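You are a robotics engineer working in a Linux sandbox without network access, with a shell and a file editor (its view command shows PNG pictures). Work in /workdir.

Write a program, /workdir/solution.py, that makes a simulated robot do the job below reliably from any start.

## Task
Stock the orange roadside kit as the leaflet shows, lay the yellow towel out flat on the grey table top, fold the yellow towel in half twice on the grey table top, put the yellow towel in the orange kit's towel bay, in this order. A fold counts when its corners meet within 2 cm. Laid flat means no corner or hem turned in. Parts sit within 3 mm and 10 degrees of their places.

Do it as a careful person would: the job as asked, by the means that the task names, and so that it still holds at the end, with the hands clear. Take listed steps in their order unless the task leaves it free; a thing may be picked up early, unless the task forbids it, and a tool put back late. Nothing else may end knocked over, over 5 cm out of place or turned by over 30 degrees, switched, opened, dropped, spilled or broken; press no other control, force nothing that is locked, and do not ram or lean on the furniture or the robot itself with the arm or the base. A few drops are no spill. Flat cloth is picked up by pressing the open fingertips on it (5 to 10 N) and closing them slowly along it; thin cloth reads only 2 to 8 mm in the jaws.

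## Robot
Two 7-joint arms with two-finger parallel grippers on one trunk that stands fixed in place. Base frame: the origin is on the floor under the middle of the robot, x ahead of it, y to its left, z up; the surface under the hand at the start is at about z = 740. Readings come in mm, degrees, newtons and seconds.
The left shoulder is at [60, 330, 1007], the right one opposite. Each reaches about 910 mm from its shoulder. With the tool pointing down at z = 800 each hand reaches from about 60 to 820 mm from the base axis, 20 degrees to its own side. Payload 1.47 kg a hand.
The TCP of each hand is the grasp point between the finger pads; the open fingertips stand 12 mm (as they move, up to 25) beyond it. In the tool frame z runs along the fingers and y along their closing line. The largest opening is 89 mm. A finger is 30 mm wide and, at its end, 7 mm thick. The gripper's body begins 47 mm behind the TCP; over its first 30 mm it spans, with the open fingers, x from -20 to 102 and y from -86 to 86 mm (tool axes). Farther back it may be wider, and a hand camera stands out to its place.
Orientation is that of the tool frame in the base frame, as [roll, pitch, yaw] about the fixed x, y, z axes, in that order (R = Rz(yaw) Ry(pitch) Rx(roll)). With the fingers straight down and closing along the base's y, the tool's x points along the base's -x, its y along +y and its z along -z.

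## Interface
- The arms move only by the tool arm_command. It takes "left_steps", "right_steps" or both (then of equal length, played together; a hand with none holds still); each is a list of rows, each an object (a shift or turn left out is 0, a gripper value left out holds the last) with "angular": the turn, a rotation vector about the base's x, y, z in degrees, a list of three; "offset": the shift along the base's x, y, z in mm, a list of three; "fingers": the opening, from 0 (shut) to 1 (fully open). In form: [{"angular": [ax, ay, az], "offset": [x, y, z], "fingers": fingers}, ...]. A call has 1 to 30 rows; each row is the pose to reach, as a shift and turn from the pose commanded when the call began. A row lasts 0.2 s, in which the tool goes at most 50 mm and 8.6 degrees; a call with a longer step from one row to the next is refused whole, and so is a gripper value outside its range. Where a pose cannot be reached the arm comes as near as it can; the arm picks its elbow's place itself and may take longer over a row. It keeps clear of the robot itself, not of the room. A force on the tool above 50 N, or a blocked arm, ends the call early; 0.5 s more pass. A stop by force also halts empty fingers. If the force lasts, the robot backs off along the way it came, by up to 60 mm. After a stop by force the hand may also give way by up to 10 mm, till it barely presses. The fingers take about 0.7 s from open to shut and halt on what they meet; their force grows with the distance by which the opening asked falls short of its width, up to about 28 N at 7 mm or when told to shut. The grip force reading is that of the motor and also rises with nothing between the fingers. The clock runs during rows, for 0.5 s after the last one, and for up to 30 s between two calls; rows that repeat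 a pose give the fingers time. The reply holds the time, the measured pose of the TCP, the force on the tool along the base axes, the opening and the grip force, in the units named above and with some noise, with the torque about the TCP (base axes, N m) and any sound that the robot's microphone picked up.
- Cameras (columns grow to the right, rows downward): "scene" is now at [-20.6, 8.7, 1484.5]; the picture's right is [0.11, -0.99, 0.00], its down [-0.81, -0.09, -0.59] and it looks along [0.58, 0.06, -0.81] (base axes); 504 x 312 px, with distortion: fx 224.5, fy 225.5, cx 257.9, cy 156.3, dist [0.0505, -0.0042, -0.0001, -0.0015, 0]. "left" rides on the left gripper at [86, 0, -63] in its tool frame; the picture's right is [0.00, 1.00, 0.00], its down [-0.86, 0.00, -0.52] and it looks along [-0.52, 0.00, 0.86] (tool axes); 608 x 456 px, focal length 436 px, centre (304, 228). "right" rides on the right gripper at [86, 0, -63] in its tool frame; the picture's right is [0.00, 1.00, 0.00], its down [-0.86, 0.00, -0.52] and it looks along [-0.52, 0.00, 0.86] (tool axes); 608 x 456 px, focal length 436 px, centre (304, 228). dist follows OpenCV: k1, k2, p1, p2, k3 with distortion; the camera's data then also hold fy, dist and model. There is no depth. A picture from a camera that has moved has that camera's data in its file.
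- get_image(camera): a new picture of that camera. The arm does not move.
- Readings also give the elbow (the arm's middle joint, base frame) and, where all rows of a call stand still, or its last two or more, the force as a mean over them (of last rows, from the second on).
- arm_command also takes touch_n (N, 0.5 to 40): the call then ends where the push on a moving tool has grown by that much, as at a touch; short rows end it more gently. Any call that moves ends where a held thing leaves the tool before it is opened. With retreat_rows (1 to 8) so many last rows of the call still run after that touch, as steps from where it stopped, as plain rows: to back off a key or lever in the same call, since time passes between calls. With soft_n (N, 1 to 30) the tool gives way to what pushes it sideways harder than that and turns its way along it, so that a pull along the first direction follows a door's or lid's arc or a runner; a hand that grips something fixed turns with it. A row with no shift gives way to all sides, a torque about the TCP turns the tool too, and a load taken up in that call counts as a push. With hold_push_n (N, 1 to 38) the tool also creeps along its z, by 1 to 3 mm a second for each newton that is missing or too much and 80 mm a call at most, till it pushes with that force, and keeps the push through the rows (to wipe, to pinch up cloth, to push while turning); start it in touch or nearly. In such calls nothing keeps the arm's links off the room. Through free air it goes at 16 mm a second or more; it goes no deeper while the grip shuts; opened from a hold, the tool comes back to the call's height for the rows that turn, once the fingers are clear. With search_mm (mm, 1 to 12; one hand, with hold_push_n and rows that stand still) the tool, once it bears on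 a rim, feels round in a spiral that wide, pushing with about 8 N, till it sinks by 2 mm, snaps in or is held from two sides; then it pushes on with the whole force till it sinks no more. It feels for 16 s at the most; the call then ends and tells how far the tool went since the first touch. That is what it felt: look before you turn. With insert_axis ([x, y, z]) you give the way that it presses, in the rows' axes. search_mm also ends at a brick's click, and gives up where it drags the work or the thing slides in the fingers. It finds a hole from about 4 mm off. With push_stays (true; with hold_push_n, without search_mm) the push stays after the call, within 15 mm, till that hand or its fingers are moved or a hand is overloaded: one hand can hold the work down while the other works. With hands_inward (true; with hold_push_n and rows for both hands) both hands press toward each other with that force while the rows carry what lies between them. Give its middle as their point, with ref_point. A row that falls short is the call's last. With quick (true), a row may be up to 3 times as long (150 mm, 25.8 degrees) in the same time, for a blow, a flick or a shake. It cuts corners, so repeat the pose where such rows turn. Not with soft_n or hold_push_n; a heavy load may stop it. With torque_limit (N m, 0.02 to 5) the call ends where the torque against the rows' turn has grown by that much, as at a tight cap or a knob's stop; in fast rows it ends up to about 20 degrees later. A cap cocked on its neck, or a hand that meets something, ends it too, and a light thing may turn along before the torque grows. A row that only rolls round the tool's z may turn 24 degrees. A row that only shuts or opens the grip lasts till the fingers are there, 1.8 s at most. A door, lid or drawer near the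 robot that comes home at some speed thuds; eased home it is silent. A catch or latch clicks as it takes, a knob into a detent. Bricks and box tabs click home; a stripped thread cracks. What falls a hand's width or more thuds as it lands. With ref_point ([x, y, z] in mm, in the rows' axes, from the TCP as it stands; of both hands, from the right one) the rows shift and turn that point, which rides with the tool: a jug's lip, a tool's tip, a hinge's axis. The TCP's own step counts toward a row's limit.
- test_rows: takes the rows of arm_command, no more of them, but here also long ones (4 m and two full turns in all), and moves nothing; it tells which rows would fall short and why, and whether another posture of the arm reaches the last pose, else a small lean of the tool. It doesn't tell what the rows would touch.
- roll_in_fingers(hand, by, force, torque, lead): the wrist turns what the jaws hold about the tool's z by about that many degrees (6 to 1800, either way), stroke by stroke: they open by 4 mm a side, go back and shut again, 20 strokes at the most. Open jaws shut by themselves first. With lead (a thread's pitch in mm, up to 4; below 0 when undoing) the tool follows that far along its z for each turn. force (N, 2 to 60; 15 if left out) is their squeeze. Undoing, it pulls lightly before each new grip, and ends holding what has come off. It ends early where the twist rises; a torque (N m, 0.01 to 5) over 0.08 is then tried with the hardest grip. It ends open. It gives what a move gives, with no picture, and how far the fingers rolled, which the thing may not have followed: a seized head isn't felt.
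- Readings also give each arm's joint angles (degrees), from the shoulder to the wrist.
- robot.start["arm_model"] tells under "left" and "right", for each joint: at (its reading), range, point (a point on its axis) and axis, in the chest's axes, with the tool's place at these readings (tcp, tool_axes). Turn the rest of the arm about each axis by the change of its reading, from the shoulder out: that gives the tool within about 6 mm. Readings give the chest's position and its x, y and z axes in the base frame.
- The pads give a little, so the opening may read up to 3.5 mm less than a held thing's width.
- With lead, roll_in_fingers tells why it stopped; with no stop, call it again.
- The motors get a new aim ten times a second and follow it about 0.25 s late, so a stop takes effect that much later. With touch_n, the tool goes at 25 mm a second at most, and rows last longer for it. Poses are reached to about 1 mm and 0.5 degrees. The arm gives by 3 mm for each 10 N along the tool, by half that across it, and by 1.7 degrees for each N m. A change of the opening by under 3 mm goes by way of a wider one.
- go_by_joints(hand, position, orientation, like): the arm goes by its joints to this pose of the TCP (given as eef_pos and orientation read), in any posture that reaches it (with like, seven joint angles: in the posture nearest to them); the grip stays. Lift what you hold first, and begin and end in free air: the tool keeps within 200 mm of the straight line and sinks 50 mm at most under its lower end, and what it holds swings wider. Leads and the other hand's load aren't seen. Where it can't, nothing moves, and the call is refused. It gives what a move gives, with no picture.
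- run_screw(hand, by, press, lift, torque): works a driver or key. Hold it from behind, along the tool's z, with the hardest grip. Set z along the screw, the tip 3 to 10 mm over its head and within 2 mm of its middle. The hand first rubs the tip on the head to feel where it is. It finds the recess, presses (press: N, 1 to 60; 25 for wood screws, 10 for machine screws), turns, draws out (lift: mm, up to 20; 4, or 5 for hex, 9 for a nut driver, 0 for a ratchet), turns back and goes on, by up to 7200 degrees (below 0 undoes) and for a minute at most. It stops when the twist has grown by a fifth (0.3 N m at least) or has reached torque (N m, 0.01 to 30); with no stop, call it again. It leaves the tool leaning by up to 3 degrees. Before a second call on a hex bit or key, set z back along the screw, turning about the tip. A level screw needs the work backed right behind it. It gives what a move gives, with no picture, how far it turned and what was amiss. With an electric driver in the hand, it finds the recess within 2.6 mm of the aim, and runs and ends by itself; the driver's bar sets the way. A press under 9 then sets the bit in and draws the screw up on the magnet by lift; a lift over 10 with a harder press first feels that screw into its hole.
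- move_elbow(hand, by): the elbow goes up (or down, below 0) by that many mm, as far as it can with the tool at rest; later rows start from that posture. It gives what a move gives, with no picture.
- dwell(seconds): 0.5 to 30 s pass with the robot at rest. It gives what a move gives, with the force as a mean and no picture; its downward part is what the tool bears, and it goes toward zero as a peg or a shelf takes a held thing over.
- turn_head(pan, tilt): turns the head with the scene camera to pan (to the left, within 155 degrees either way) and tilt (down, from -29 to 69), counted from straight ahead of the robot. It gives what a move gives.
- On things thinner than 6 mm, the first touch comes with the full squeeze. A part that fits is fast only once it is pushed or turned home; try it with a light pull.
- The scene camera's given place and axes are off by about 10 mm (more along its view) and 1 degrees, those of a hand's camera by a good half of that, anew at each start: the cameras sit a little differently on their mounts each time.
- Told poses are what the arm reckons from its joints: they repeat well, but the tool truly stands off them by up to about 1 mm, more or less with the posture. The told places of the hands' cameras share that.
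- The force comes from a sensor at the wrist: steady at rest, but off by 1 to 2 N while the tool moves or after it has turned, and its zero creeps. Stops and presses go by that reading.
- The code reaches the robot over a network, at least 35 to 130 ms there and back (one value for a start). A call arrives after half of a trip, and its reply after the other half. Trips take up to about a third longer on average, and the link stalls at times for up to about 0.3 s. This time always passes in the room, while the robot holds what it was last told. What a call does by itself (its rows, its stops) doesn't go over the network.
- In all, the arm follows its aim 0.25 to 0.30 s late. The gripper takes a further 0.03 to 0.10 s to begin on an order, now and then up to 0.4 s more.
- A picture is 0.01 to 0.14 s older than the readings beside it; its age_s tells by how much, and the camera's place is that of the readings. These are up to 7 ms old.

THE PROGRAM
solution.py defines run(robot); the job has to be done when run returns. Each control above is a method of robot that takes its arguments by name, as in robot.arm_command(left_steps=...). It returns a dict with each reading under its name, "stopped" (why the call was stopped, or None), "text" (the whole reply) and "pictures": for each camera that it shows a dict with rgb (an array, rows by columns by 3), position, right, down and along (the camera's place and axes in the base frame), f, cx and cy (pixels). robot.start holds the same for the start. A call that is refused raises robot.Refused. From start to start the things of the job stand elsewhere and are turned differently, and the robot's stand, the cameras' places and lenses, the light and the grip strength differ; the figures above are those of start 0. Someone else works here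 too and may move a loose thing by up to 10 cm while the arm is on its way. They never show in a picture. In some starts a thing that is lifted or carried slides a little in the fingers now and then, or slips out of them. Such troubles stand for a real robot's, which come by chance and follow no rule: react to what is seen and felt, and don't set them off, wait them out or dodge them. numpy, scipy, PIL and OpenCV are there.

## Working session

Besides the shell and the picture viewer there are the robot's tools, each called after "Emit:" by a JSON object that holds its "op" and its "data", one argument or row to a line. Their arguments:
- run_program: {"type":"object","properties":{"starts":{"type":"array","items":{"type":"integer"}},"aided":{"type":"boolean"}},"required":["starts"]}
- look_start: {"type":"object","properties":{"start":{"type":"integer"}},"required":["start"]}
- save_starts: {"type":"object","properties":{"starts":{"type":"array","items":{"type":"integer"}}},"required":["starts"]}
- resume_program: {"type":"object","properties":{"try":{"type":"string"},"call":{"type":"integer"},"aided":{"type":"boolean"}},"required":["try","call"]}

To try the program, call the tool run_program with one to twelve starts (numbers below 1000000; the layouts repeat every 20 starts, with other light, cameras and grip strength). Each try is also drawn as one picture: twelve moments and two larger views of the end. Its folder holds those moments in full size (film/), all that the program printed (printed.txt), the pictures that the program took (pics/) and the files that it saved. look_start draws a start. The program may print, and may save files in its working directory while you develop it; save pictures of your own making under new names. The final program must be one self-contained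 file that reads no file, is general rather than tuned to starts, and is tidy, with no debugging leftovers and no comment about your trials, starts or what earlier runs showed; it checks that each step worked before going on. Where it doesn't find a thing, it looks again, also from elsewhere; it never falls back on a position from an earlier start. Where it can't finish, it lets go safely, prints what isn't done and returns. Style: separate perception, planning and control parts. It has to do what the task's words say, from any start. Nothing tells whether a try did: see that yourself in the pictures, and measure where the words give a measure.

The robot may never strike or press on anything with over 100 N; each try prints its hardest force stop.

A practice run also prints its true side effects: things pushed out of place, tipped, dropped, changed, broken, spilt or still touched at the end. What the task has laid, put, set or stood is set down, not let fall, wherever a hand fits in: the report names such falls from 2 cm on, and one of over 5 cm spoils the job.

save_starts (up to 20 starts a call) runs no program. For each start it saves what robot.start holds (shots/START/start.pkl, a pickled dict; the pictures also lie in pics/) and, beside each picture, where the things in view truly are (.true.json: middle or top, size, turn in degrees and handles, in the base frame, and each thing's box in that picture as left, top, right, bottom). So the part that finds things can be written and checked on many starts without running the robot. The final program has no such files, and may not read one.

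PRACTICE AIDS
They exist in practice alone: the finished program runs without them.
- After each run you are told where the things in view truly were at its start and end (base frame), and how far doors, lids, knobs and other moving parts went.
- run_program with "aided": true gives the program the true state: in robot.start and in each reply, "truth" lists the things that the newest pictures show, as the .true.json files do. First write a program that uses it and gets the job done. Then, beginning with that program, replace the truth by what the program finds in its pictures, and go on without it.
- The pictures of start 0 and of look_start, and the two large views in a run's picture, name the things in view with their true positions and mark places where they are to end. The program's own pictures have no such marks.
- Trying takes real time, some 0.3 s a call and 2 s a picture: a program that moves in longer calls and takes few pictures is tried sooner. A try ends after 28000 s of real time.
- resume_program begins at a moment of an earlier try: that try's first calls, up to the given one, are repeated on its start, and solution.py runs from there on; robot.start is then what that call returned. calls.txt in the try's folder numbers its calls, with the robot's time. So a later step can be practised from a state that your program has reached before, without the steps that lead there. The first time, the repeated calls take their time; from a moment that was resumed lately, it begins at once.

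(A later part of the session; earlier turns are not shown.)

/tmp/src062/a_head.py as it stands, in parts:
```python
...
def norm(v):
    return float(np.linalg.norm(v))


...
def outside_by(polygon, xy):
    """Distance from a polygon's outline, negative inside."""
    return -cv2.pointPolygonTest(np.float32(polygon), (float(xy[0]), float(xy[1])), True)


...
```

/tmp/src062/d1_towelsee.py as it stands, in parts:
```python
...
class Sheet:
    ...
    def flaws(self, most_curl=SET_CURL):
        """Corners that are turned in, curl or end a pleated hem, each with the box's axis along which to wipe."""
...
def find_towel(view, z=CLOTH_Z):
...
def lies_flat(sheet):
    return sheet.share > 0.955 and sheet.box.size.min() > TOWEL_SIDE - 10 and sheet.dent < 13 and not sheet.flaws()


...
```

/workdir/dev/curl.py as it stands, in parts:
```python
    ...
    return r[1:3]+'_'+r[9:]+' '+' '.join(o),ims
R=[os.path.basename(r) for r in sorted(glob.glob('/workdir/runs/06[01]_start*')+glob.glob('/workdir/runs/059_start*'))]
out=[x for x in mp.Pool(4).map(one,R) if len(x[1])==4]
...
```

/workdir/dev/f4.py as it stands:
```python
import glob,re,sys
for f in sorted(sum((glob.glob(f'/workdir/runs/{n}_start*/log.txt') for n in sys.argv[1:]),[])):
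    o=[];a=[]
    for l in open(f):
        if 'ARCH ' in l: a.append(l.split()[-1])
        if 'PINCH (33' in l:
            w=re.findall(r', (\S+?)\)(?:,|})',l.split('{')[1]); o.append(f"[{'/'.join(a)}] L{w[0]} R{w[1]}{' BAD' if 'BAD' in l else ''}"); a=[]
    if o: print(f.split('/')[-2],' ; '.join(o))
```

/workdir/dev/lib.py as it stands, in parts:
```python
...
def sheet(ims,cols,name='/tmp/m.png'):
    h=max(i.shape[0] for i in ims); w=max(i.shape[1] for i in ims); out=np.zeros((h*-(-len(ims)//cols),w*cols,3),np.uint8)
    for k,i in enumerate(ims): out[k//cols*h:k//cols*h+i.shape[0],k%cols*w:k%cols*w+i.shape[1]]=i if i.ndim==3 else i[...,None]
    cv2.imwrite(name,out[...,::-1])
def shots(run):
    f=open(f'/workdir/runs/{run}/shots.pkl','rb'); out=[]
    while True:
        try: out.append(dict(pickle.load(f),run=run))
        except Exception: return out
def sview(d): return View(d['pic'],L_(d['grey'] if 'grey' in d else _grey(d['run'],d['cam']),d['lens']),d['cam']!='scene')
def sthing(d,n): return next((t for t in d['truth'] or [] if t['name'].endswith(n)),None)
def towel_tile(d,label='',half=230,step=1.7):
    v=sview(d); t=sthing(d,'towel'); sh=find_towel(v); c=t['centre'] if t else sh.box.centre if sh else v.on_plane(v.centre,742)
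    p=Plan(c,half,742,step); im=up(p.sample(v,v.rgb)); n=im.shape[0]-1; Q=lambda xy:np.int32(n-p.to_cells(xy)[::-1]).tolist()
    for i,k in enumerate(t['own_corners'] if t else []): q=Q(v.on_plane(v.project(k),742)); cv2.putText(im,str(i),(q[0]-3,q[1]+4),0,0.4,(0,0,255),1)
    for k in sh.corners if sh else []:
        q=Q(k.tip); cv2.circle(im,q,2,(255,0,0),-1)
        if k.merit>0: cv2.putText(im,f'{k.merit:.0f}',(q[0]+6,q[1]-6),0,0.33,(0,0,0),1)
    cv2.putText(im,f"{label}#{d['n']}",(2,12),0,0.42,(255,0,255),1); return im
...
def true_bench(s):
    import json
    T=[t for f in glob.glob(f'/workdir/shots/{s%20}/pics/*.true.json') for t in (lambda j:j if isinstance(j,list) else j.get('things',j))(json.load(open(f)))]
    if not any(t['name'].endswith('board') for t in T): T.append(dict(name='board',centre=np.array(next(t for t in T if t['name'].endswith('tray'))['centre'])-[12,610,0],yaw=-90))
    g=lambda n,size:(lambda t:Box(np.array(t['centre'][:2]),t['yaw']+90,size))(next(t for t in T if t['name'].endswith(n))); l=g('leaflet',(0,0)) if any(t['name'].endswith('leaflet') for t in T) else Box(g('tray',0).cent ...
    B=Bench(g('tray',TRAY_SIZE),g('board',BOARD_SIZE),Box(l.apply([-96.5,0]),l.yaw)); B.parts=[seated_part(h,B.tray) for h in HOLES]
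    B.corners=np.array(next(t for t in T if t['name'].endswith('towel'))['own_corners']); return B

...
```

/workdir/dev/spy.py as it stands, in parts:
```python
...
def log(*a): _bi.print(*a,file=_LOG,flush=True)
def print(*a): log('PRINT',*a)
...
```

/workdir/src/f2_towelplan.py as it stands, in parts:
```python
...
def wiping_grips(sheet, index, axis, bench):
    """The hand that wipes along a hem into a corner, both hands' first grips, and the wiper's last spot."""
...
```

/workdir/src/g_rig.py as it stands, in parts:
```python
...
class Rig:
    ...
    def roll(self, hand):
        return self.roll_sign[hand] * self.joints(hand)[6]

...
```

Emit:
{"op": "run_program", "data": {
  "starts": [30,50,70,90,110,130,150,250,15,35,26,46],
  "aided": true
}}

```text
start 30: the program ran to its end; ended at 439 s after 253 calls; force stops 0; side effects: rk towel is still touched; picture: runs/063_start30/film.png
truly, at the start (base frame, mm): green grease pot middle [312.0, -256.0, 764.0], turned -8.0 degrees; red tape roll middle [522.0, -519.0, 749.0], turned 96.0 degrees; spare wheel bearing middle [620.0, -326.0, 756.0], turned -131.0 degrees; yellow paste bottle middle [604.0, -496.0, 774.0], turned 63.0 degrees; gold wheel nut middle [419.0, -475.0, 755.0], turned -121.0 degrees; gold wheel nut middle [431.0, -364.0, 764.0], turned -80.0 degrees; gold wheel nut middle [641.0, -217.0, 755.0], turned -47.0 degrees; blue penlight middle [371.0, -519.0, 778.0], turned 18.0 degrees; yellow towel middle [486.0, -63.0, 754.0], its own corners [[509.0, 43.0, 741.0], [605.0, -84.0, 741.0], [531.0, -170.0, 741.0], [427.0, -82.0, 741.0]], 38% lying open; grey table top top [620.0, -55.0, 740.0], turned -90.0 degrees; orange kit's towel bay top [407.0, 255.0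, 744.0], turned -90.0 degrees; orange kit tray middle [472.0, 255.0, 750.0], turned -90.0 degrees; spares board middle [460.0, -355.0, 744.0], turned -90.0 degrees
truly, at the end (base frame, mm): green grease pot middle [312.0, -256.0, 764.0], turned -8.0 degrees; spare wheel bearing middle [620.0, -326.0, 756.0], turned -131.0 degrees; gold wheel nut middle [419.0, -475.0, 755.0], turned -121.0 degrees; gold wheel nut middle [431.0, -364.0, 764.0], turned -80.0 degrees; gold wheel nut middle [641.0, -217.0, 755.0], turned -47.0 degrees; blue penlight middle [371.0, -519.0, 778.0], turned 18.0 degrees; yellow towel middle [377.0, -203.0, 833.0], its own corners [[307.0, -206.0, 763.0], [311.0, -207.0, 765.0], [308.0, -215.0, 766.0], [310.0, -202.0, 766.0]], 6% lying open; grey table top top [620.0, -55.0, 740.0], turned -90.0 degrees; orange kit's towel bay top [407.0, 255.0, 744.0], turned -90.0 degrees; spares board middle [460.0, -355.0, 744.0], turned -90.0 degrees; roadside kit leaflet middle [781.0, -172.0, 873.0], turned -89.0 degrees

start 50: the program ran to its end; ended at 460 s after 277 calls; force stops 0; side effects: rk towel is still touched; picture: runs/063_start50/film.png
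truly, at the start (base frame, mm): green grease pot middle [312.0, -256.0, 764.0], turned -8.0 degrees; red tape roll middle [522.0, -519.0, 749.0], turned 96.0 degrees; spare wheel bearing middle [620.0, -326.0, 756.0], turned -131.0 degrees; yellow paste bottle middle [604.0, -496.0, 774.0], turned 63.0 degrees; gold wheel nut middle [419.0, -475.0, 755.0], turned -121.0 degrees; gold wheel nut middle [431.0, -364.0, 764.0], turned -80.0 degrees; gold wheel nut middle [641.0, -217.0, 755.0], turned -47.0 degrees; blue penlight middle [371.0, -519.0, 778.0], turned 18.0 degrees; yellow towel middle [486.0, -63.0, 754.0], its own corners [[509.0, 43.0, 741.0], [605.0, -84.0, 741.0], [531.0, -170.0, 741.0], [427.0, -82.0, 741.0]], 38% lying open; grey table top top [620.0, -55.0, 740.0], turned -90.0 degrees; orange kit's towel bay top [407.0, 255.0, 744.0], turned -90.0 degrees; spares board middle [460.0, -355.0, 744.0], turned -90.0 degrees; roadside kit leaflet middle [781.0, -172.0, 873.0], turned -89.0 degrees; orange kit tray middle [472.0, 255.0, 750.0], turned -90.0 degrees
truly, at the end (base frame, mm): green grease pot middle [312.0, -256.0, 764.0], turned -8.0 degrees; red tape roll middle [522.0, -519.0, 749.0], turned 96.0 degrees; spare wheel bearing middle [620.0, -326.0, 756.0], turned -131.0 degrees; yellow paste bottle middle [604.0, -496.0, 774.0], turned 63.0 degrees; gold wheel nut middle [419.0, -475.0, 755.0], turned -121.0 degrees; gold wheel nut middle [431.0, -364.0, 764.0], turned -80.0 degrees; gold wheel nut middle [641.0, -217.0, 755.0], turned -47.0 degrees; blue penlight middle [371.0, -519.0, 778.0], turned 18.0 degrees; yellow towel middle [418.0, -47.0, 743.0], its own corners [[497.0, 114.0, 740.0], [264.0, 69.0, 752.0], [303.0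, -215.0, 741.0], [554.0, -169.0, 741.0]], 88% lying open; grey table top top [620.0, -55.0, 740.0], turned -90.0 degrees; orange kit's towel bay top [407.0, 255.0, 744.0], turned -90.0 degrees; orange kit tray middle [472.0, 255.0, 750.0], turned -90.0 degrees; spares board middle [460.0, -355.0, 744.0], turned -90.0 degrees; roadside kit leaflet middle [781.0, -172.0, 873.0], turned -89.0 degrees

start 70: the program ran to its end; ended at 476 s after 269 calls; force stops 0; side effects: rk towel is still touched; picture: runs/063_start70/film.png
truly, at the start (base frame, mm): green grease pot middle [312.0, -256.0, 764.0], turned -8.0 degrees; red tape roll middle [522.0, -519.0, 749.0], turned 96.0 degrees; spare wheel bearing middle [620.0, -326.0, 756.0], turned -131.0 degrees; yellow paste bottle middle [604.0, -496.0, 774.0], turned 63.0 degrees; gold wheel nut middle [419.0, -475.0, 755.0], turned -121.0 degrees; gold wheel nut middle [431.0, -364.0, 764.0], turned -80.0 degrees; gold wheel nut middle [641.0, -217.0, 755.0], turned -47.0 degrees; blue penlight middle [371.0, -519.0, 778.0], turned 18.0 degrees; yellow towel middle [486.0, -63.0, 754.0], its own corners [[509.0, 43.0, 741.0], [605.0, -84.0, 741.0], [531.0, -170.0, 741.0], [427.0, -82.0, 741.0]], 38% lying open; grey table top top [620.0, -55.0, 740.0], turned -90.0 degrees; orange kit's towel bay top [407.0, 255.0, 744.0], turned -90.0 degrees; spares board middle [460.0, -355.0, 744.0], turned -90.0 degrees; orange kit tray middle [472.0, 255.0, 750.0], turned -90.0 degrees; roadside kit leaflet middle [781.0, -172.0, 873.0], turned -89.0 degrees
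truly, at the end (base frame, mm): green grease pot middle [312.0, -256.0, 764.0], turned -8.0 degrees; red tape roll middle [522.0, -519.0, 749.0], turned 96.0 degrees; spare wheel bearing middle [620.0, -326.0, 756.0], turned -131.0 degrees; gold wheel nut middle [419.0, -475.0, 755.0], turned -121.0 degrees; gold wheel nut middle [431.0, -364.0, 764.0], turned -80.0 degrees; gold wheel nut middle [641.0, -217.0, 755.0], turned -47.0 degrees; blue penlight middle [371.0, -519.0, 778.0], turned 18.0 degrees; yellow towel middle [444.0, -62.0, 742.0], its own corners [[381.0, -202.0, 741.0], [382.0, 87.0, 741.0], [380.0, 86.0, 743.0], [381.0, -208.0, 745.0]], 50% lying open; grey table top top [620.0, -55.0, 740.0], turned -90.0 degrees; orange kit's towel bay top [407.0, 255.0, 744.0], turned -90.0 degrees; spares board middle [460.0, -355.0, 744.0], turned -90.0 degrees; orange kit tray middle [472.0, 255.0, 750.0], turned -90.0 degrees; roadside kit leaflet middle [781.0, -172.0, 873.0], turned -89.0 degrees

start 90: the program ran to its end; ended at 437 s after 250 calls; force stops 0; side effects: rk towel is still touched; picture: runs/063_start90/film.png
truly, at the start (base frame, mm): green grease pot middle [312.0, -256.0, 764.0], turned -8.0 degrees; red tape roll middle [522.0, -519.0, 749.0], turned 96.0 degrees; spare wheel bearing middle [620.0, -326.0, 756.0], turned -131.0 degrees; yellow paste bottle middle [604.0, -496.0, 774.0], turned 63.0 degrees; gold wheel nut middle [419.0, -475.0, 755.0], turned -121.0 degrees; gold wheel nut middle [431.0, -364.0, 764.0], turned -80.0 degrees; gold wheel nut middle [641.0, -217.0, 755.0], turned -47.0 degrees; blue penlight middle [371.0, -519.0, 778.0], turned 18.0 degrees; yellow towel middle [486.0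, -63.0, 754.0], its own corners [[509.0, 43.0, 741.0], [605.0, -84.0, 741.0], [531.0, -170.0, 741.0], [427.0, -82.0, 741.0]], 38% lying open; grey table top top [620.0, -55.0, 740.0], turned -90.0 degrees; orange kit's towel bay top [407.0, 255.0, 744.0], turned -90.0 degrees; orange kit tray middle [472.0, 255.0, 750.0], turned -90.0 degrees; spares board middle [460.0, -355.0, 744.0], turned -90.0 degrees; roadside kit leaflet middle [781.0, -172.0, 873.0], turned -89.0 degrees
truly, at the end (base frame, mm): green grease pot middle [312.0, -256.0, 764.0], turned -8.0 degrees; red tape roll middle [522.0, -519.0, 749.0], turned 96.0 degrees; spare wheel bearing middle [620.0, -326.0, 756.0], turned -131.0 degrees; yellow paste bottle middle [604.0, -496.0, 774.0], turned 63.0 degrees; gold wheel nut middle [419.0, -475.0, 755.0], turned -121.0 degrees; gold wheel nut middle [431.0, -364.0, 764.0], turned -80.0 degrees; gold wheel nut middle [641.0, -217.0, 755.0], turned -47.0 degrees; blue penlight middle [371.0, -519.0, 778.0], turned 18.0 degrees; yellow towel middle [308.0, -60.0, 949.0], its own corners [[321.0, 87.0, 811.0], [287.0, 78.0, 1037.0], [303.0, -209.0, 1039.0], [330.0, -201.0, 812.0]], 12% lying open; grey table top top [620.0, -55.0, 740.0], turned -90.0 degrees; orange kit's towel bay top [407.0, 255.0, 744.0], turned -90.0 degrees; spares board middle [460.0, -355.0, 744.0], turned -90.0 degrees; orange kit tray middle [472.0, 255.0, 750.0], turned -90.0 degrees

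start 110: the program ran to its end; ended at 440 s after 264 calls; force stops 0; side effects: rk towel is still touched; picture: runs/063_start110/film.png
truly, at the start (base frame, mm): green grease pot middle [312.0, -256.0, 764.0], turned -8.0 degrees; red tape roll middle [522.0, -519.0, 749.0], turned 96.0 degrees; spare wheel bearing middle [620.0, -326.0, 756.0], turned -131.0 degrees; yellow paste bottle middle [604.0, -496.0, 774.0], turned 63.0 degrees; gold wheel nut middle [419.0, -475.0, 755.0], turned -121.0 degrees; gold wheel nut middle [431.0, -364.0, 764.0], turned -80.0 degrees; gold wheel nut middle [641.0, -217.0, 755.0], turned -47.0 degrees; blue penlight middle [371.0, -519.0, 778.0], turned 18.0 degrees; yellow towel middle [486.0, -63.0, 754.0], its own corners [[509.0, 43.0, 741.0], [605.0, -84.0, 741.0], [531.0, -170.0, 741.0], [427.0, -82.0, 741.0]], 38% lying open; grey table top top [620.0, -55.0, 740.0], turned -90.0 degrees; orange kit's towel bay top [407.0, 255.0, 744.0], turned -90.0 degrees; orange kit tray middle [472.0, 255.0, 750.0], turned -90.0 degrees; spares board middle [460.0, -355.0, 744.0], turned -90.0 degrees; roadside kit leaflet middle [781.0, -172.0, 873.0], turned -89.0 degrees
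truly, at the end (base frame, mm): green grease pot middle [312.0, -256.0, 764.0], turned -8.0 degrees; red tape roll middle [522.0, -519.0, 749.0], turned 96.0 degrees; spare wheel bearing middle [620.0, -326.0, 756.0], turned -131.0 degrees; gold wheel nut middle [419.0, -475.0, 755.0], turned -121.0 degrees; gold wheel nut middle [431.0, -364.0, 764.0], turned -80.0 degrees; gold wheel nut middle [641.0, -217.0, 755.0], turned -47.0 degrees; blue penlight middle [371.0, -519.0, 778.0], turned 18.0 degrees; yellow towel middle [439.0, -73.0, 742.0], its own corners [[377.0, 79.0, 742.0], [366.0, 64.0, 741.0], [367.0, -220.0, 741.0], [370.0, -198.0, 741.0]], 51% lying open; grey table top top [620.0, -55.0, 740.0], turned -90.0 degrees; orange kit's towel bay top [407.0, 255.0, 744.0], turned -90.0 degrees; spares board middle [460.0, -355.0, 744.0], turned -90.0 degrees; orange kit tray middle [472.0, 255.0, 750.0], turned -90.0 degrees; roadside kit leaflet middle [781.0, -172.0, 873.0], turned -89.0 degrees

start 130: the program ran to its end; ended at 448 s after 263 calls; force stops 0; side effects: none; picture: runs/063_start130/film.png
truly, at the start (base frame, mm): green grease pot middle [312.0, -256.0, 764.0], turned -8.0 degrees; red tape roll middle [522.0, -519.0, 749.0], turned 96.0 degrees; spare wheel bearing middle [620.0, -326.0, 756.0], turned -131.0 degrees; yellow paste bottle middle [604.0, -496.0, 774.0], turned 63.0 degrees; gold wheel nut middle [419.0, -475.0, 755.0], turned -121.0 degrees; gold wheel nut middle [431.0, -364.0, 764.0], turned -80.0 degrees; gold wheel nut middle [641.0, -217.0, 755.0], turned -47.0 degrees; blue penlight middle [371.0, -519.0, 778.0], turned 18.0 degrees; yellow towel middle [486.0, -63.0, 754.0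], its own corners [[509.0, 43.0, 741.0], [605.0, -84.0, 741.0], [531.0, -170.0, 741.0], [427.0, -82.0, 741.0]], 38% lying open; grey table top top [620.0, -55.0, 740.0], turned -90.0 degrees; orange kit's towel bay top [407.0, 255.0, 744.0], turned -90.0 degrees; spares board middle [460.0, -355.0, 744.0], turned -90.0 degrees; orange kit tray middle [472.0, 255.0, 750.0], turned -90.0 degrees
truly, at the end (base frame, mm): green grease pot middle [312.0, -256.0, 764.0], turned -8.0 degrees; red tape roll middle [522.0, -519.0, 749.0], turned 96.0 degrees; spare wheel bearing middle [620.0, -326.0, 756.0], turned -131.0 degrees; yellow paste bottle middle [604.0, -496.0, 774.0], turned 63.0 degrees; gold wheel nut middle [419.0, -475.0, 755.0], turned -121.0 degrees; gold wheel nut middle [431.0, -364.0, 764.0], turned -80.0 degrees; gold wheel nut middle [641.0, -217.0, 755.0], turned -47.0 degrees; blue penlight middle [371.0, -519.0, 778.0], turned 18.0 degrees; yellow towel middle [440.0, -65.0, 743.0], its own corners [[355.0, -201.0, 741.0], [367.0, -208.0, 743.0], [382.0, 86.0, 742.0], [384.0, 87.0, 741.0]], 51% lying open; grey table top top [620.0, -55.0, 740.0], turned -90.0 degrees; orange kit's towel bay top [407.0, 255.0, 744.0], turned -90.0 degrees; spares board middle [460.0, -355.0, 744.0], turned -90.0 degrees; orange kit tray middle [472.0, 255.0, 750.0], turned -90.0 degrees

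start 150: the program ran to its end; ended at 506 s after 300 calls; force stops 0; side effects: rk towel is still touched; picture: runs/063_start150/film.png
truly, at the start (base frame, mm): green grease pot middle [312.0, -256.0, 764.0], turned -8.0 degrees; red tape roll middle [522.0, -519.0, 749.0], turned 96.0 degrees; spare wheel bearing middle [620.0, -326.0, 756.0], turned -131.0 degrees; yellow paste bottle middle [604.0, -496.0, 774.0], turned 63.0 degrees; gold wheel nut middle [419.0, -475.0, 755.0], turned -121.0 degrees; gold wheel nut middle [431.0, -364.0, 764.0], turned -80.0 degrees; gold wheel nut middle [641.0, -217.0, 755.0], turned -47.0 degrees; blue penlight middle [371.0, -519.0, 778.0], turned 18.0 degrees; yellow towel middle [486.0, -63.0, 754.0], its own corners [[509.0, 43.0, 741.0], [605.0, -84.0, 741.0], [531.0, -170.0, 741.0], [427.0, -82.0, 741.0]], 38% lying open; grey table top top [620.0, -55.0, 740.0], turned -90.0 degrees; orange kit's towel bay top [407.0, 255.0, 744.0], turned -90.0 degrees; spares board middle [460.0, -355.0, 744.0], turned -90.0 degrees; roadside kit leaflet middle [781.0, -172.0, 873.0], turned -89.0 degrees; orange kit tray middle [472.0, 255.0, 750.0], turned -90.0 degrees
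truly, at the end (base frame, mm): green grease pot middle [312.0, -256.0, 764.0], turned -8.0 degrees; red tape roll middle [522.0, -519.0, 749.0], turned 96.0 degrees; spare wheel bearing middle [620.0, -326.0, 756.0], turned -131.0 degrees; yellow paste bottle middle [604.0, -496.0, 774.0], turned 63.0 degrees; gold wheel nut middle [419.0, -475.0, 755.0], turned -121.0 degrees; gold wheel nut middle [431.0, -364.0, 764.0], turned -80.0 degrees; gold wheel nut middle [641.0, -217.0, 755.0], turned -47.0 degrees; blue penlight middle [371.0, -519.0, 778.0], turned 18.0 degrees; yellow towel middle [425.0, -67.0, 741.0], its own corners [[289.0, 90.0, 741.0], [270.0, -204.0, 741.0], [568.0, -222.0, 741.0], [578.0, 73.0, 741.0]], 100% lying open; grey table top top [620.0, -55.0, 740.0], turned -90.0 degrees; orange kit's towel bay top [407.0, 255.0, 744.0], turned -90.0 degrees; roadside kit leaflet middle [781.0, -172.0, 873.0], turned -89.0 degrees; spares board middle [460.0, -355.0, 744.0], turned -90.0 degrees; orange kit tray middle [472.0, 255.0, 750.0], turned -90.0 degrees

start 250: the program ran to its end; ended at 449 s after 258 calls; force stops 0; side effects: none; picture: runs/063_start250/film.png
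truly, at the start (base frame, mm): green grease pot middle [312.0, -256.0, 764.0], turned -8.0 degrees; red tape roll middle [522.0, -519.0, 749.0], turned 96.0 degrees; spare wheel bearing middle [620.0, -326.0, 756.0], turned -131.0 degrees; yellow paste bottle middle [604.0, -496.0, 774.0], turned 63.0 degrees; gold wheel nut middle [419.0, -475.0, 755.0], turned -121.0 degrees; gold wheel nut middle [431.0, -364.0, 764.0], turned -80.0 degrees; gold wheel nut middle [641.0, -217.0, 755.0], turned -47.0 degrees; blue penlight middle [371.0, -519.0, 778.0], turned 18.0 degrees; yellow towel middle [486.0, -63.0, 754.0], its own corners [[509.0, 43.0, 741.0], [605.0, -84.0, 741.0], [531.0, -170.0, 741.0], [427.0, -82.0, 741.0]], 38% lying open; grey table top top [620.0, -55.0, 740.0], turned -90.0 degrees; orange kit's towel bay top [407.0, 255.0, 744.0], turned -90.0 degrees; spares board middle [460.0, -355.0, 744.0], turned -90.0 degrees; orange kit tray middle [472.0, 255.0, 750.0], turned -90.0 degrees; roadside kit leaflet middle [781.0, -172.0, 873.0], turned -89.0 degrees
truly, at the end (base frame, mm): green grease pot middle [312.0, -256.0, 764.0], turned -8.0 degrees; red tape roll middle [522.0, -519.0, 749.0], turned 96.0 degrees; spare wheel bearing middle [620.0, -326.0, 756.0], turned -131.0 degrees; yellow paste bottle middle [604.0, -496.0, 774.0], turned 63.0 degrees; gold wheel nut middle [419.0, -475.0, 755.0], turned -121.0 degrees; gold wheel nut middle [431.0, -364.0, 764.0], turned -80.0 degrees; gold wheel nut middle [639.0, -207.0, 755.0], turned -83.0 degrees; blue penlight middle [371.0, -519.0, 778.0], turned 18.0 degrees; yellow towel middle [477.0, -58.0, 741.0], its own corners [[330.0, -207.0, 741.0], [613.0, -193.0, 750.0], [625.0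, 87.0, 741.0], [331.0, 86.0, 741.0]], 99% lying open; grey table top top [620.0, -55.0, 740.0], turned -90.0 degrees; orange kit's towel bay top [407.0, 255.0, 744.0], turned -90.0 degrees; spares board middle [460.0, -355.0, 744.0], turned -90.0 degrees; orange kit tray middle [472.0, 255.0, 750.0], turned -90.0 degrees; roadside kit leaflet middle [781.0, -172.0, 873.0], turned -89.0 degrees

start 15: the program ran to its end; ended at 457 s after 254 calls; force stops 0; side effects: none; picture: runs/063_start15/film.png
truly, at the start (base frame, mm): green grease pot middle [728.0, -286.0, 758.0], turned 99.0 degrees; red tape roll middle [436.0, -338.0, 758.0], turned 113.0 degrees; spare wheel bearing middle [600.0, -206.0, 750.0], turned -63.0 degrees; yellow paste bottle middle [257.0, -499.0, 774.0], turned -3.0 degrees; gold wheel nut middle [327.0, -320.0, 764.0], turned 64.0 degrees; gold wheel nut middle [317.0, -477.0, 755.0], turned 76.0 degrees; gold wheel nut middle [218.0, -292.0, 750.0], turned 104.0 degrees; blue penlight middle [432.0, -247.0, 787.0], turned -47.0 degrees; yellow towel middle [436.0, -56.0, 754.0], its own corners [[478.0, 52.0, 741.0], [542.0, -93.0, 741.0], [471.0, -147.0, 741.0], [361.0, -81.0, 741.0]], 37% lying open; grey table top top [570.0, -55.0, 740.0], turned -90.0 degrees; orange kit's towel bay top [357.0, 255.0, 744.0], turned -90.0 degrees; spares board middle [397.0, -319.0, 744.0], turned -97.0 degrees; orange kit tray middle [422.0, 255.0, 750.0], turned -90.0 degrees; roadside kit leaflet middle [762.0, -8.0, 873.0], turned -93.0 degrees
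truly, at the end (base frame, mm): green grease pot middle [728.0, -286.0, 758.0], turned 99.0 degrees; red tape roll middle [436.0, -338.0, 758.0], turned 113.0 degrees; spare wheel bearing middle [600.0, -206.0, 750.0], turned -63.0 degrees; yellow paste bottle middle [257.0, -499.0, 774.0], turned -3.0 degrees; gold wheel nut middle [327.0, -320.0, 764.0], turned 64.0 degrees; gold wheel nut middle [317.0, -477.0, 755.0], turned 76.0 degrees; gold wheel nut middle [218.0, -292.0, 750.0], turned 104.0 degrees; blue penlight middle [432.0, -247.0, 787.0], turned -47.0 degrees; yellow towel middle [397.0, -58.0, 757.0], its own corners [[339.0, 24.0, 749.0], [399.0, -152.0, 758.0], [398.0, -8.0, 766.0], [319.0, -7.0, 741.0]], 21% lying open; grey table top top [570.0, -55.0, 740.0], turned -90.0 degrees; orange kit's towel bay top [357.0, 255.0, 744.0], turned -90.0 degrees; roadside kit leaflet middle [762.0, -8.0, 873.0], turned -93.0 degrees; spares board middle [397.0, -319.0, 744.0], turned -97.0 degrees; orange kit tray middle [422.0, 255.0, 750.0], turned -90.0 degrees

start 35: the program ran to its end; ended at 468 s after 252 calls; force stops 0; side effects: none; picture: runs/063_start35/film.png
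truly, at the start (base frame, mm): green grease pot middle [728.0, -286.0, 758.0], turned 99.0 degrees; red tape roll middle [436.0, -338.0, 758.0], turned 113.0 degrees; spare wheel bearing middle [600.0, -206.0, 750.0], turned -63.0 degrees; gold wheel nut middle [327.0, -320.0, 764.0], turned 64.0 degrees; gold wheel nut middle [218.0, -292.0, 750.0], turned 104.0 degrees; blue penlight middle [432.0, -247.0, 787.0], turned -47.0 degrees; yellow towel middle [436.0, -56.0, 754.0], its own corners [[478.0, 51.0, 741.0], [542.0, -93.0, 741.0], [471.0, -147.0, 741.0], [361.0, -81.0, 741.0]], 37% lying open; grey table top top [570.0, -55.0, 740.0], turned -90.0 degrees; orange kit's towel bay top [357.0, 255.0, 744.0], turned -90.0 degrees; spares board middle [396.0, -319.0, 744.0], turned -97.0 degrees; orange kit tray middle [422.0, 255.0, 750.0], turned -90.0 degrees; roadside kit leaflet middle [762.0, -8.0, 873.0], turned -93.0 degrees
truly, at the end (base frame, mm): green grease pot middle [728.0, -286.0, 758.0], turned 99.0 degrees; red tape roll middle [436.0, -338.0, 758.0], turned 113.0 degrees; spare wheel bearing middle [600.0, -206.0, 750.0], turned -63.0 degrees; yellow paste bottle middle [256.0, -499.0, 774.0], turned -3.0 degrees; gold wheel nut middle [327.0, -320.0, 764.0], turned 64.0 degrees; gold wheel nut middle [317.0, -477.0, 755.0], turned 76.0 degrees; gold wheel nut middle [218.0, -292.0, 750.0], turned 104.0 degrees; blue penlight middle [432.0, -247.0, 787.0], turned -47.0 degrees; yellow towel middle [394.0, -37.0, 742.0], its own corners [[326.0, -184.0, 741.0], [325.0, -182.0, 744.0], [329.0, 114.0, 744.0], [327.0, 104.0, 742.0]], 52% lying open; grey table top top [570.0, -55.0, 740.0], turned -90.0 degrees; orange kit's towel bay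 top [357.0, 255.0, 744.0], turned -90.0 degrees; spares board middle [396.0, -319.0, 744.0], turned -97.0 degrees; orange kit tray middle [422.0, 255.0, 750.0], turned -90.0 degrees

start 26: the program ran to its end; ended at 412 s after 254 calls; force stops 0; side effects: none; picture: runs/063_start26/film.png
truly, at the start (base frame, mm): green grease pot middle [456.0, -196.0, 767.0], turned 120.0 degrees; red tape roll middle [792.0, -237.0, 749.0], turned 77.0 degrees; spare wheel bearing middle [727.0, -320.0, 750.0], turned -34.0 degrees; yellow paste bottle middle [445.0, -412.0, 774.0], turned 178.0 degrees; gold wheel nut middle [516.0, -391.0, 755.0], turned 69.0 degrees; gold wheel nut middle [371.0, -321.0, 764.0], turned -61.0 degrees; gold wheel nut middle [675.0, -130.0, 755.0], turned 51.0 degrees; blue penlight middle [690.0, -398.0, 778.0], turned 30.0 degrees; yellow towel middle [468.0, 3.0, 755.0], its own corners [[546.0, 80.0, 741.0], [539.0, -78.0, 741.0], [451.0, -109.0, 741.0], [393.0, 37.0, 742.0]], 37% lying open; grey table top top [670.0, 45.0, 740.0], turned -90.0 degrees; orange kit's towel bay top [457.0, 355.0, 744.0], turned -90.0 degrees; spares board middle [510.0, -255.0, 744.0], turned -90.0 degrees; orange kit tray middle [522.0, 355.0, 750.0], turned -90.0 degrees
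truly, at the end (base frame, mm): green grease pot middle [456.0, -196.0, 767.0], turned 120.0 degrees; red tape roll middle [792.0, -237.0, 749.0], turned 77.0 degrees; spare wheel bearing middle [727.0, -320.0, 750.0], turned -34.0 degrees; yellow paste bottle middle [445.0, -412.0, 774.0], turned 178.0 degrees; gold wheel nut middle [516.0, -391.0, 755.0], turned 69.0 degrees; gold wheel nut middle [371.0, -321.0, 764.0], turned -61.0 degrees; gold wheel nut middle [675.0, -130.0, 755.0], turned 51.0 degrees; blue penlight middle [690.0, -398.0, 778.0], turned 30.0 degrees; yellow towel middle [561.0, -6.0, 751.0], its own corners [[583.0, -106.0, 744.0], [609.0, -49.0, 741.0], [545.0, 58.0, 741.0], [397.0, -21.0, 749.0]], 49% lying open; grey table top top [670.0, 45.0, 740.0], turned -90.0 degrees; orange kit's towel bay top [457.0, 355.0, 744.0], turned -90.0 degrees; orange kit tray middle [522.0, 355.0, 750.0], turned -90.0 degrees; spares board middle [510.0, -255.0, 744.0], turned -90.0 degrees

start 46: the program ran to its end; ended at 419 s after 256 calls; force stops 0; side effects: none; picture: runs/063_start46/film.png
truly, at the start (base frame, mm): green grease pot middle [456.0, -196.0, 767.0], turned 120.0 degrees; red tape roll middle [792.0, -237.0, 749.0], turned 77.0 degrees; spare wheel bearing middle [727.0, -320.0, 750.0], turned -34.0 degrees; yellow paste bottle middle [445.0, -412.0, 774.0], turned 178.0 degrees; gold wheel nut middle [516.0, -391.0, 755.0], turned 69.0 degrees; gold wheel nut middle [371.0, -321.0, 764.0], turned -61.0 degrees; gold wheel nut middle [675.0, -130.0, 755.0], turned 51.0 degrees; blue penlight middle [690.0, -398.0, 778.0], turned 30.0 degrees; yellow towel middle [468.0, 3.0, 755.0], its own corners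 [[546.0, 80.0, 741.0], [539.0, -78.0, 741.0], [451.0, -109.0, 741.0], [393.0, 37.0, 742.0]], 37% lying open; grey table top top [670.0, 45.0, 740.0], turned -90.0 degrees; orange kit's towel bay top [457.0, 355.0, 744.0], turned -90.0 degrees; spares board middle [510.0, -255.0, 744.0], turned -90.0 degrees; orange kit tray middle [522.0, 355.0, 750.0], turned -90.0 degrees
truly, at the end (base frame, mm): green grease pot middle [456.0, -196.0, 767.0], turned 120.0 degrees; spare wheel bearing middle [727.0, -320.0, 750.0], turned -34.0 degrees; yellow paste bottle middle [445.0, -412.0, 774.0], turned 178.0 degrees; gold wheel nut middle [516.0, -391.0, 755.0], turned 69.0 degrees; gold wheel nut middle [371.0, -321.0, 764.0], turned -61.0 degrees; gold wheel nut middle [675.0, -130.0, 755.0], turned 51.0 degrees; blue penlight middle [690.0, -398.0, 778.0], turned 30.0 degrees; yellow towel middle [498.0, 40.0, 742.0], its own corners [[435.0, -110.0, 743.0], [434.0, -107.0, 742.0], [429.0, 184.0, 741.0], [422.0, 175.0, 743.0]], 50% lying open; grey table top top [670.0, 45.0, 740.0], turned -90.0 degrees; orange kit's towel bay top [457.0, 355.0, 744.0], turned -90.0 degrees; spares board middle [510.0, -255.0, 744.0], turned -90.0 degrees; orange kit tray middle [522.0, 355.0, 750.0], turned -90.0 degrees; roadside kit leaflet middle [841.0, 95.0, 873.0], turned -89.0 degrees
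```

```bash
cd /workdir; sed "s#glob.glob('/workdir/runs/06\[01\]_start\*')+glob.glob('/workdir/runs/059_start\*')#glob.glob('/workdir/runs/'+sys.argv[1]+'_start*')#" dev/curl.py > dev/curl2.py; python dev/curl2.py 063; python dev/f4.py 063; for r in runs/063_start*; do echo ${r:14} $(grep "PRINT\|WAY\|REFUSED" $r/log.txt | cut -c1-90 | tr '\n' ';') $(grep -c "STOP\|out of reach" $r/log.txt) $(grep " arm " $r/log.txt | tail -1 | cut -d' ' -f6,7); done
```

```text
63_110 36i41 36i41 50i40 86i-3 [2fRz1d10] 87i1 [] |1:4 50i-3 49i-2 49i1
63_130 36i41 36i41 52i39 67i-5 [] |1:4 50i-3 50i-3 49i-4 49i-3 49i-4
63_15 35i37 35i37 43i38 51i29 90i-0 [1fRz33d38] W[1fRz24d10] |1:3 50i-2 83i13 83i13
63_150 36i42 36i42 50i42 86i-1 [] |1:5 51i1 86i-2 85i-2 82i14 [0nLz1d13] W[]
63_250 36i42 36i42 48i39 55i-4 56i-4 86i-3 [1fRz1d26] W[1fRz1d28] 84i39 [1fRz10d23]
63_26 35i30 35i31 54i28 81i-2 [] |1:5 50i-0 50i-3 48i18 48i18 44i-4
63_30 36i43 36i43 46i41 72i-3 [2fRz1d11] 86i-2 [1fRz14d10] W[1fRz8d3] |1:5
63_35 34i38 34i38 43i38 78i-2 [] 85i-2 [] |1:9 50i-1 50i-2
63_46 35i32 35i32 54i29 83i-1 [] |1:4 50i-2 50i-2 50i-2 50i-2 48i-3
63_50 36i41 36i42 48i40 81i-4 [1nRz8d3] 87i-2 [] 84i-2 92i-2 92i-2
63_70 36i44 36i44 49i40 66i34 [0fRz8d4 3fLz3d61] W[3fLz1d72] 87i-3 [] |1:3 50i-2 49i-2
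63_90 36i42 36i42 50i41 86i-1 [] 87i-1 [] |1:3 50i-1 87i18 87i18
063_start30 [8.5] L4.0 R6.5
110 WAY 0 0 [1.2 1.2 0.5 0.5];PRINT TIMEUP; 4 440.1 1905
130 WAY 0 0 [ 2.4 3. -0.3 1.3];PRINT TIMEUP; 2 443.9 1896
15 WAY 0 0 [ 1.4 2.7 -0.2 0.6];PRINT the towel slipped out of a hand;PRINT TIMEUP; 5 457.1 1900
150 WAY 0 0 [ 0.2 1.6 -0.1 2.4];WAY 0 90 [ 0.5 1.2 -1.1 4.6];PRINT TIMEUP; 7 506.4 1901
250 PRINT TIMEUP; 5 448.8 1901
26 WAY 0 0 [-0.8 3.2 -0.1 2.9];PRINT TIMEUP; 4 412.2 1904
30 WAY 0 0 [1.6 8.3 1.3 1.4];PRINT TIMEUP; 4 439.0 1920
35 WAY 90 90 [-3. 0.7 3.7 5.8];PRINT TIMEUP; 5 467.6 1901
46 WAY 0 0 [0.8 0.7 4.4 2.5];PRINT TIMEUP; 2 418.4 1901
50 PRINT TIMEUP; 7 460.1 1923
70 WAY 0 0 [4.1 1.1 1.1 0.4];PRINT TIMEUP; 4 476.0 1907
90 WAY 0 0 [1.8 0.8 0.4 1.3];PRINT TIMEUP; 5 437.0 1906
```

```bash
cd /workdir && python - <<'E'
import glob,re
for f in sorted(glob.glob('/workdir/runs/063_start*/log.txt')):
    o=[]
    for l in open(f):
        if 'PINCH' in l:
            w=re.findall(r'\[(\S+), \S+\], \S+, (\S+?)\)',l); o.append(('H' if '(50' in l else 'C')+'/'.join(x[1] for x in w)+('!' if 'BAD' in l else ''))
        elif re.match(r'>+ (fold|unfold|wipe)',l): o.append(l.split()[1])
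        elif 'out of reach' in l: o.append('REACH:'+re.search(r'row \d+: ([^;]*)',l)[1][:30])
        elif 'STOP' in l and 'touch=' not in l: o.append('STOP:'+l.split('STOP')[1][20:70])
    print(f.split('/')[-2][9:],*o)
E
for s in 35 50 90; do grep "SHEET\|SHORT" runs/063_start$s/log.txt | grep -A2 "share 0.9\|share 1" | sed 's/.*SHEET//' | cut -c1-130; echo; done
```

```text
110 unfold C2.8 C2.8/2.8 C3.2/2.8 C2.8/3.2 C2.8/2.8 fold:1 H3.2/2.8 unfold H2.8/3.6! H2.8/3.6!
130 unfold C3.1 C2.4/3.1 C2.4/3.1 fold:1 H3.1/2.9 unfold H6.5/2.9! H5.3/2.9! H6.5/2.4! H7.2/2.9!
15 unfold C3.2 C2.8/3.2 C2.8/2.8 C2.8/2.4 wipe:right fold:1 H2.8/3.2 unfold H2.8/3.2 C2.4/3.2
150 unfold C2.5 STOP:ight hand): the held thing left the tool; the comm C2.9/2.5 C2.9/2.9 fold:1 H2.9/2.9 unfold H2.9/2.5 C2.5/2.9 C2.5/2.9 wipe:left fold:1 REACH:the arm would meet the other a
250 unfold C2.9 C2.4/3.6 C2.4/21.1! C2.4/2.4 C2.9/3.1 wipe:right C2.4/2.9 C2.9/2.4 wipe:right
26 unfold C3.1 C2.8/2.4 C2.8/2.8 fold:1 H2.8/2.8 unfold H3.8/5.9! H2.8/2.8 C2.8/3.5 C10.1
30 unfold C2.9 C3.2/4.0 C2.9/3.2 C3.2/3.2 C2.9/2.9 wipe:right fold:1 H2.9/2.9 fold:2 C4.0/6.5
35 unfold C2.7 C2.3/3.1 C3.1/2.7 C2.3/2.7 C2.3/2.7 fold:1 REACH:the arm would meet the other a H3.1/3.1 unfold H4.3/3.9!
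46 unfold C3.1 C3.1/3.1 C3.1/3.1 fold:1 H3.1/2.9 unfold H6.0/5.3! H6.7/6.5! H8.4/6.7! H2.9/7.7!
50 unfold C2.8 C2.8/2.8 C2.4/2.8 C3.1/3.1 C3.1/2.4 C2.8/2.8 C2.4/2.4 C2.4/2.4
70 unfold C2.7 C3.6/2.7 C3.2/3.2 wipe:left C2.7/2.7 C2.7/3.2 fold:1 H2.7/2.7 unfold H3.6/4.1!
90 unfold C2.4 C3.1/3.1 C2.4/3.1 C2.8/2.4 C2.4/3.1 fold:1 H2.8/2.8 unfold H2.8/3.1 C3.1/2.4
 c[424.6 -35.4] yaw 0.7 size[290.6 290. ] share 0.970 over 6.5 gaps[ 4.  -1.8  8.2  4. ] whole True
 c[414.7 -38.8] yaw -2.1 size[251.1 293.3] share 0.854 over 6.9 gaps[-0.2  5.6  3.3  3.3] whole True
 c[375.6 -29.6] yaw 1.1 size[291.5 290.9] share 0.978 over 4.4 gaps[ 0.8  2.   3.8 13. ] whole True
SHORT -3.0/z1 0.7/z1
SHORT 3.7/z1 5.8/z1

 c[471.7 -60.4] yaw 0.1 size[288.7 293.2] share 0.977 over 6.1 gaps[3.4 1.4 4.3 0.4] whole True
 c[454.7 -64. ] yaw -1.2 size[255.9 295.2] share 0.875 over 3.4 gaps[2.7 2.  0.6 1.5] whole True
 c[430.7 -63.7] yaw -0.7 size[288.3 293.5] share 0.978 over 7.3 gaps[3.4 3.7 2.1 3.2] whole True
 c[416.4 -44.4] yaw 11.3 size[251.7 290.4] share 0.840 over 5.4 gaps[ 4.7  0.8  5.4 17. ] whole True
 c[469.8 -63. ] yaw -1.8 size[274.2 289.6] share 0.919 over 14.9 gaps[ 0.4 10.3  4.4 10.9] whole True
 c[407.9 -50.2] yaw 6.3 size[273.1 289.2] share 0.916 over 13.6 gaps[ 1.8  8.   7.7 14.8] whole True

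 c[475.9 -58.5] yaw -0.1 size[291.6 293.1] share 0.980 over 4.5 gaps[ 3.  -0.9  7.3  2.5] whole True
 c[431. -73.] yaw -6.7 size[255.5 293.4] share 0.867 over 3.2 gaps[2.  1.1 2.9 2.3] whole True
 c[475.5 -61.5] yaw 0.7 size[295.1 293.4] share 1.000 over 2.7 gaps[1.8 0.6 3.7 2.9] whole True
SHORT 1.8/z1 0.8/z1
SHORT 0.4/z1 1.3/z1
```

```bash
cd /workdir && f(){ sed 's/ F\[[^]]*\]//g; s/ M\[[^]]*\]//g; s/\.[0-9]//g' | cut -c1-200; }; grep -A8 "WAY 90" runs/063_start35/log.txt | f; grep -A8 "WAY 0 90" runs/063_start150/log.txt | f; python - <<'E'
exec(open('/workdir/dev/lib.py').read())
ims=[]
for s in (35,50,90,110,30):
    B=true_bench(s)
    for d in shots(f'063_start{s}'):
        if d['stack'][-1:] and d['stack'][-1].startswith('look') and d['stack'][0]=='spread':
            sh=find_towel(sview(d))
            if sh.share>.9 and not lies_flat(sh):
                K=np.array(sthing(d,'towel')['own_corners']); T=sh.tips
                print(s,d['n'],round(sh.share,3),'dent',round(sh.dent),sh.flaws(),'out',[round(outside_by(sh.outline,t)) for t in T],'sides',np.linalg.norm(T-np.roll(T,-1,0),axis=1).round(),'true',np.linalg.norm(K-np.roll(K,-1,0),axis=1).round(),sthing(d,'towel')['lies_open'],[bool(wiping_grips(sh,k,a,B)) for k,a in sh.flaws().items()])
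                ims.append(towel_tile(d,str(s),half=190,step=1.3))
sheet(ims,4)
E
```

```text
WAY 90 90 [-3.   0  3  5]
  # 191 arm 333 1368 l p[380,520,1040] w88 o[-179,0,-61] j[-27,-20,-2,125,-1,75,-91]  
  # 192 go_ 337 1375 l p[380,519,1040] w88 o[-179,0,92] j[-30,-20,0,125,0,75,61]  
  # 193 arm 339 1379 r p[379,-459,969] w88 o[179,-31,-60] j[-68,-68,55,158,43,50,13]  
  # 194 arm 342 1384 r p[379,-514,1033] w88 o[-180,-2,148] j[-126,-67,55,119,50,107,132]  
  # 195 arm 343 1385 r p[379,-519,1040] w88 o[179,0,133] j[-128,-70,53,120,53,108,145]  
  # 196 arm 346 1392 l p[254,84,927] w49 o[-179,-0,13] j[13,-35,35,149,22,62,45] r p[491,-238,926] w49 o[179,0,175] j[-94,-81,68,120,71,103,146]  {'left hand out of reach, approached as far as the arm
  # 197 arm 349 1397 l p[380,518,1039] w49 o[179,0,95] j[-31,-20,0,125,0,74,64]  
  # 198 go_ 351 1400 l p[380,519,1039] w49 o[179,0,92] j[-30,-20,0,125,0,75,61]  
WAY 0 90 [ 0  1 -1  4]
  # 286 arm 472 1826 l p[379,521,1040] w88 o[-179,-0,-55] j[-27,-20,-3,125,0,75,-85]  
  # 287 go_ 476 1832 l p[379,520,1039] w88 o[180,0,85] j[-32,-20,1,125,0,75,54]  
  # 288 arm 479 1838 r p[398,-481,972] w88 o[179,-30,-66] j[-75,-61,57,152,39,48,18]  
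  # 289 arm 481 1843 r p[379,-519,1039] w88 o[-179,0,137] j[-127,-68,54,120,52,106,142]  
  # 290 arm 484 1851 l p[297,43,924] w50 o[-179,0,7] j[8,-20,40,140,15,57,45] r p[557,-241,909] w50 o[-179,0,178] j[-102,-71,80,108,68,92,148]  {'left hand out of reach, approached as far as the arm c
  # 291 arm 486 1856 l p[379,520,1039] w50 o[-179,0,88] j[-30,-20,0,125,0,75,57]  
  # 292 go_ 487 1858 l p[380,520,1040] w50 o[-179,0,85] j[-30,-20,0,125,0,75,54]  
  # 293 arm 489 1862 r p[379,-520,1041] w50 o[-180,0,137] j[-120,-60,55,121,46,99,147]  
35 125 0.97 dent 20 {} out [-2, -2, 7, 6] sides [287. 282. 300. 293.] true [293. 294. 286. 293.] 0.99 []
50 124 0.977 dent 18 {} out [2, 3, 3, 2] sides [297. 290. 296. 291.] true [293. 294. 290. 297.] 1.0 []
50 180 0.978 dent 19 {} out [3, 2, 1, 4] sides [297. 293. 295. 291.] true [297. 296. 296. 289.] 0.98 []
50 236 0.919 dent 16 {3: 0} out [3, 1, 4, 2] sides [292. 278. 261. 290.] true [259. 282. 294. 285.] 0.93 [True]
50 266 0.916 dent 5 {3: 0} out [2, 1, 4, 3] sides [281. 294. 249. 287.] true [250. 279. 298. 294.] 0.93 [False]
90 123 0.98 dent 18 {} out [-2, -1, 4, 4] sides [289. 286. 297. 293.] true [294. 298. 289. 294.] 0.99 []
110 124 0.971 dent 18 {} out [-1, 0, 4, 4] sides [282. 290. 297. 295.] true [297. 297. 289. 297.] 0.97 []
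30 125 0.971 dent 19 {} out [6, 0, 2, 5] sides [285. 288. 298. 297.] true [290. 294. 289. 295.] 1.0 []
```

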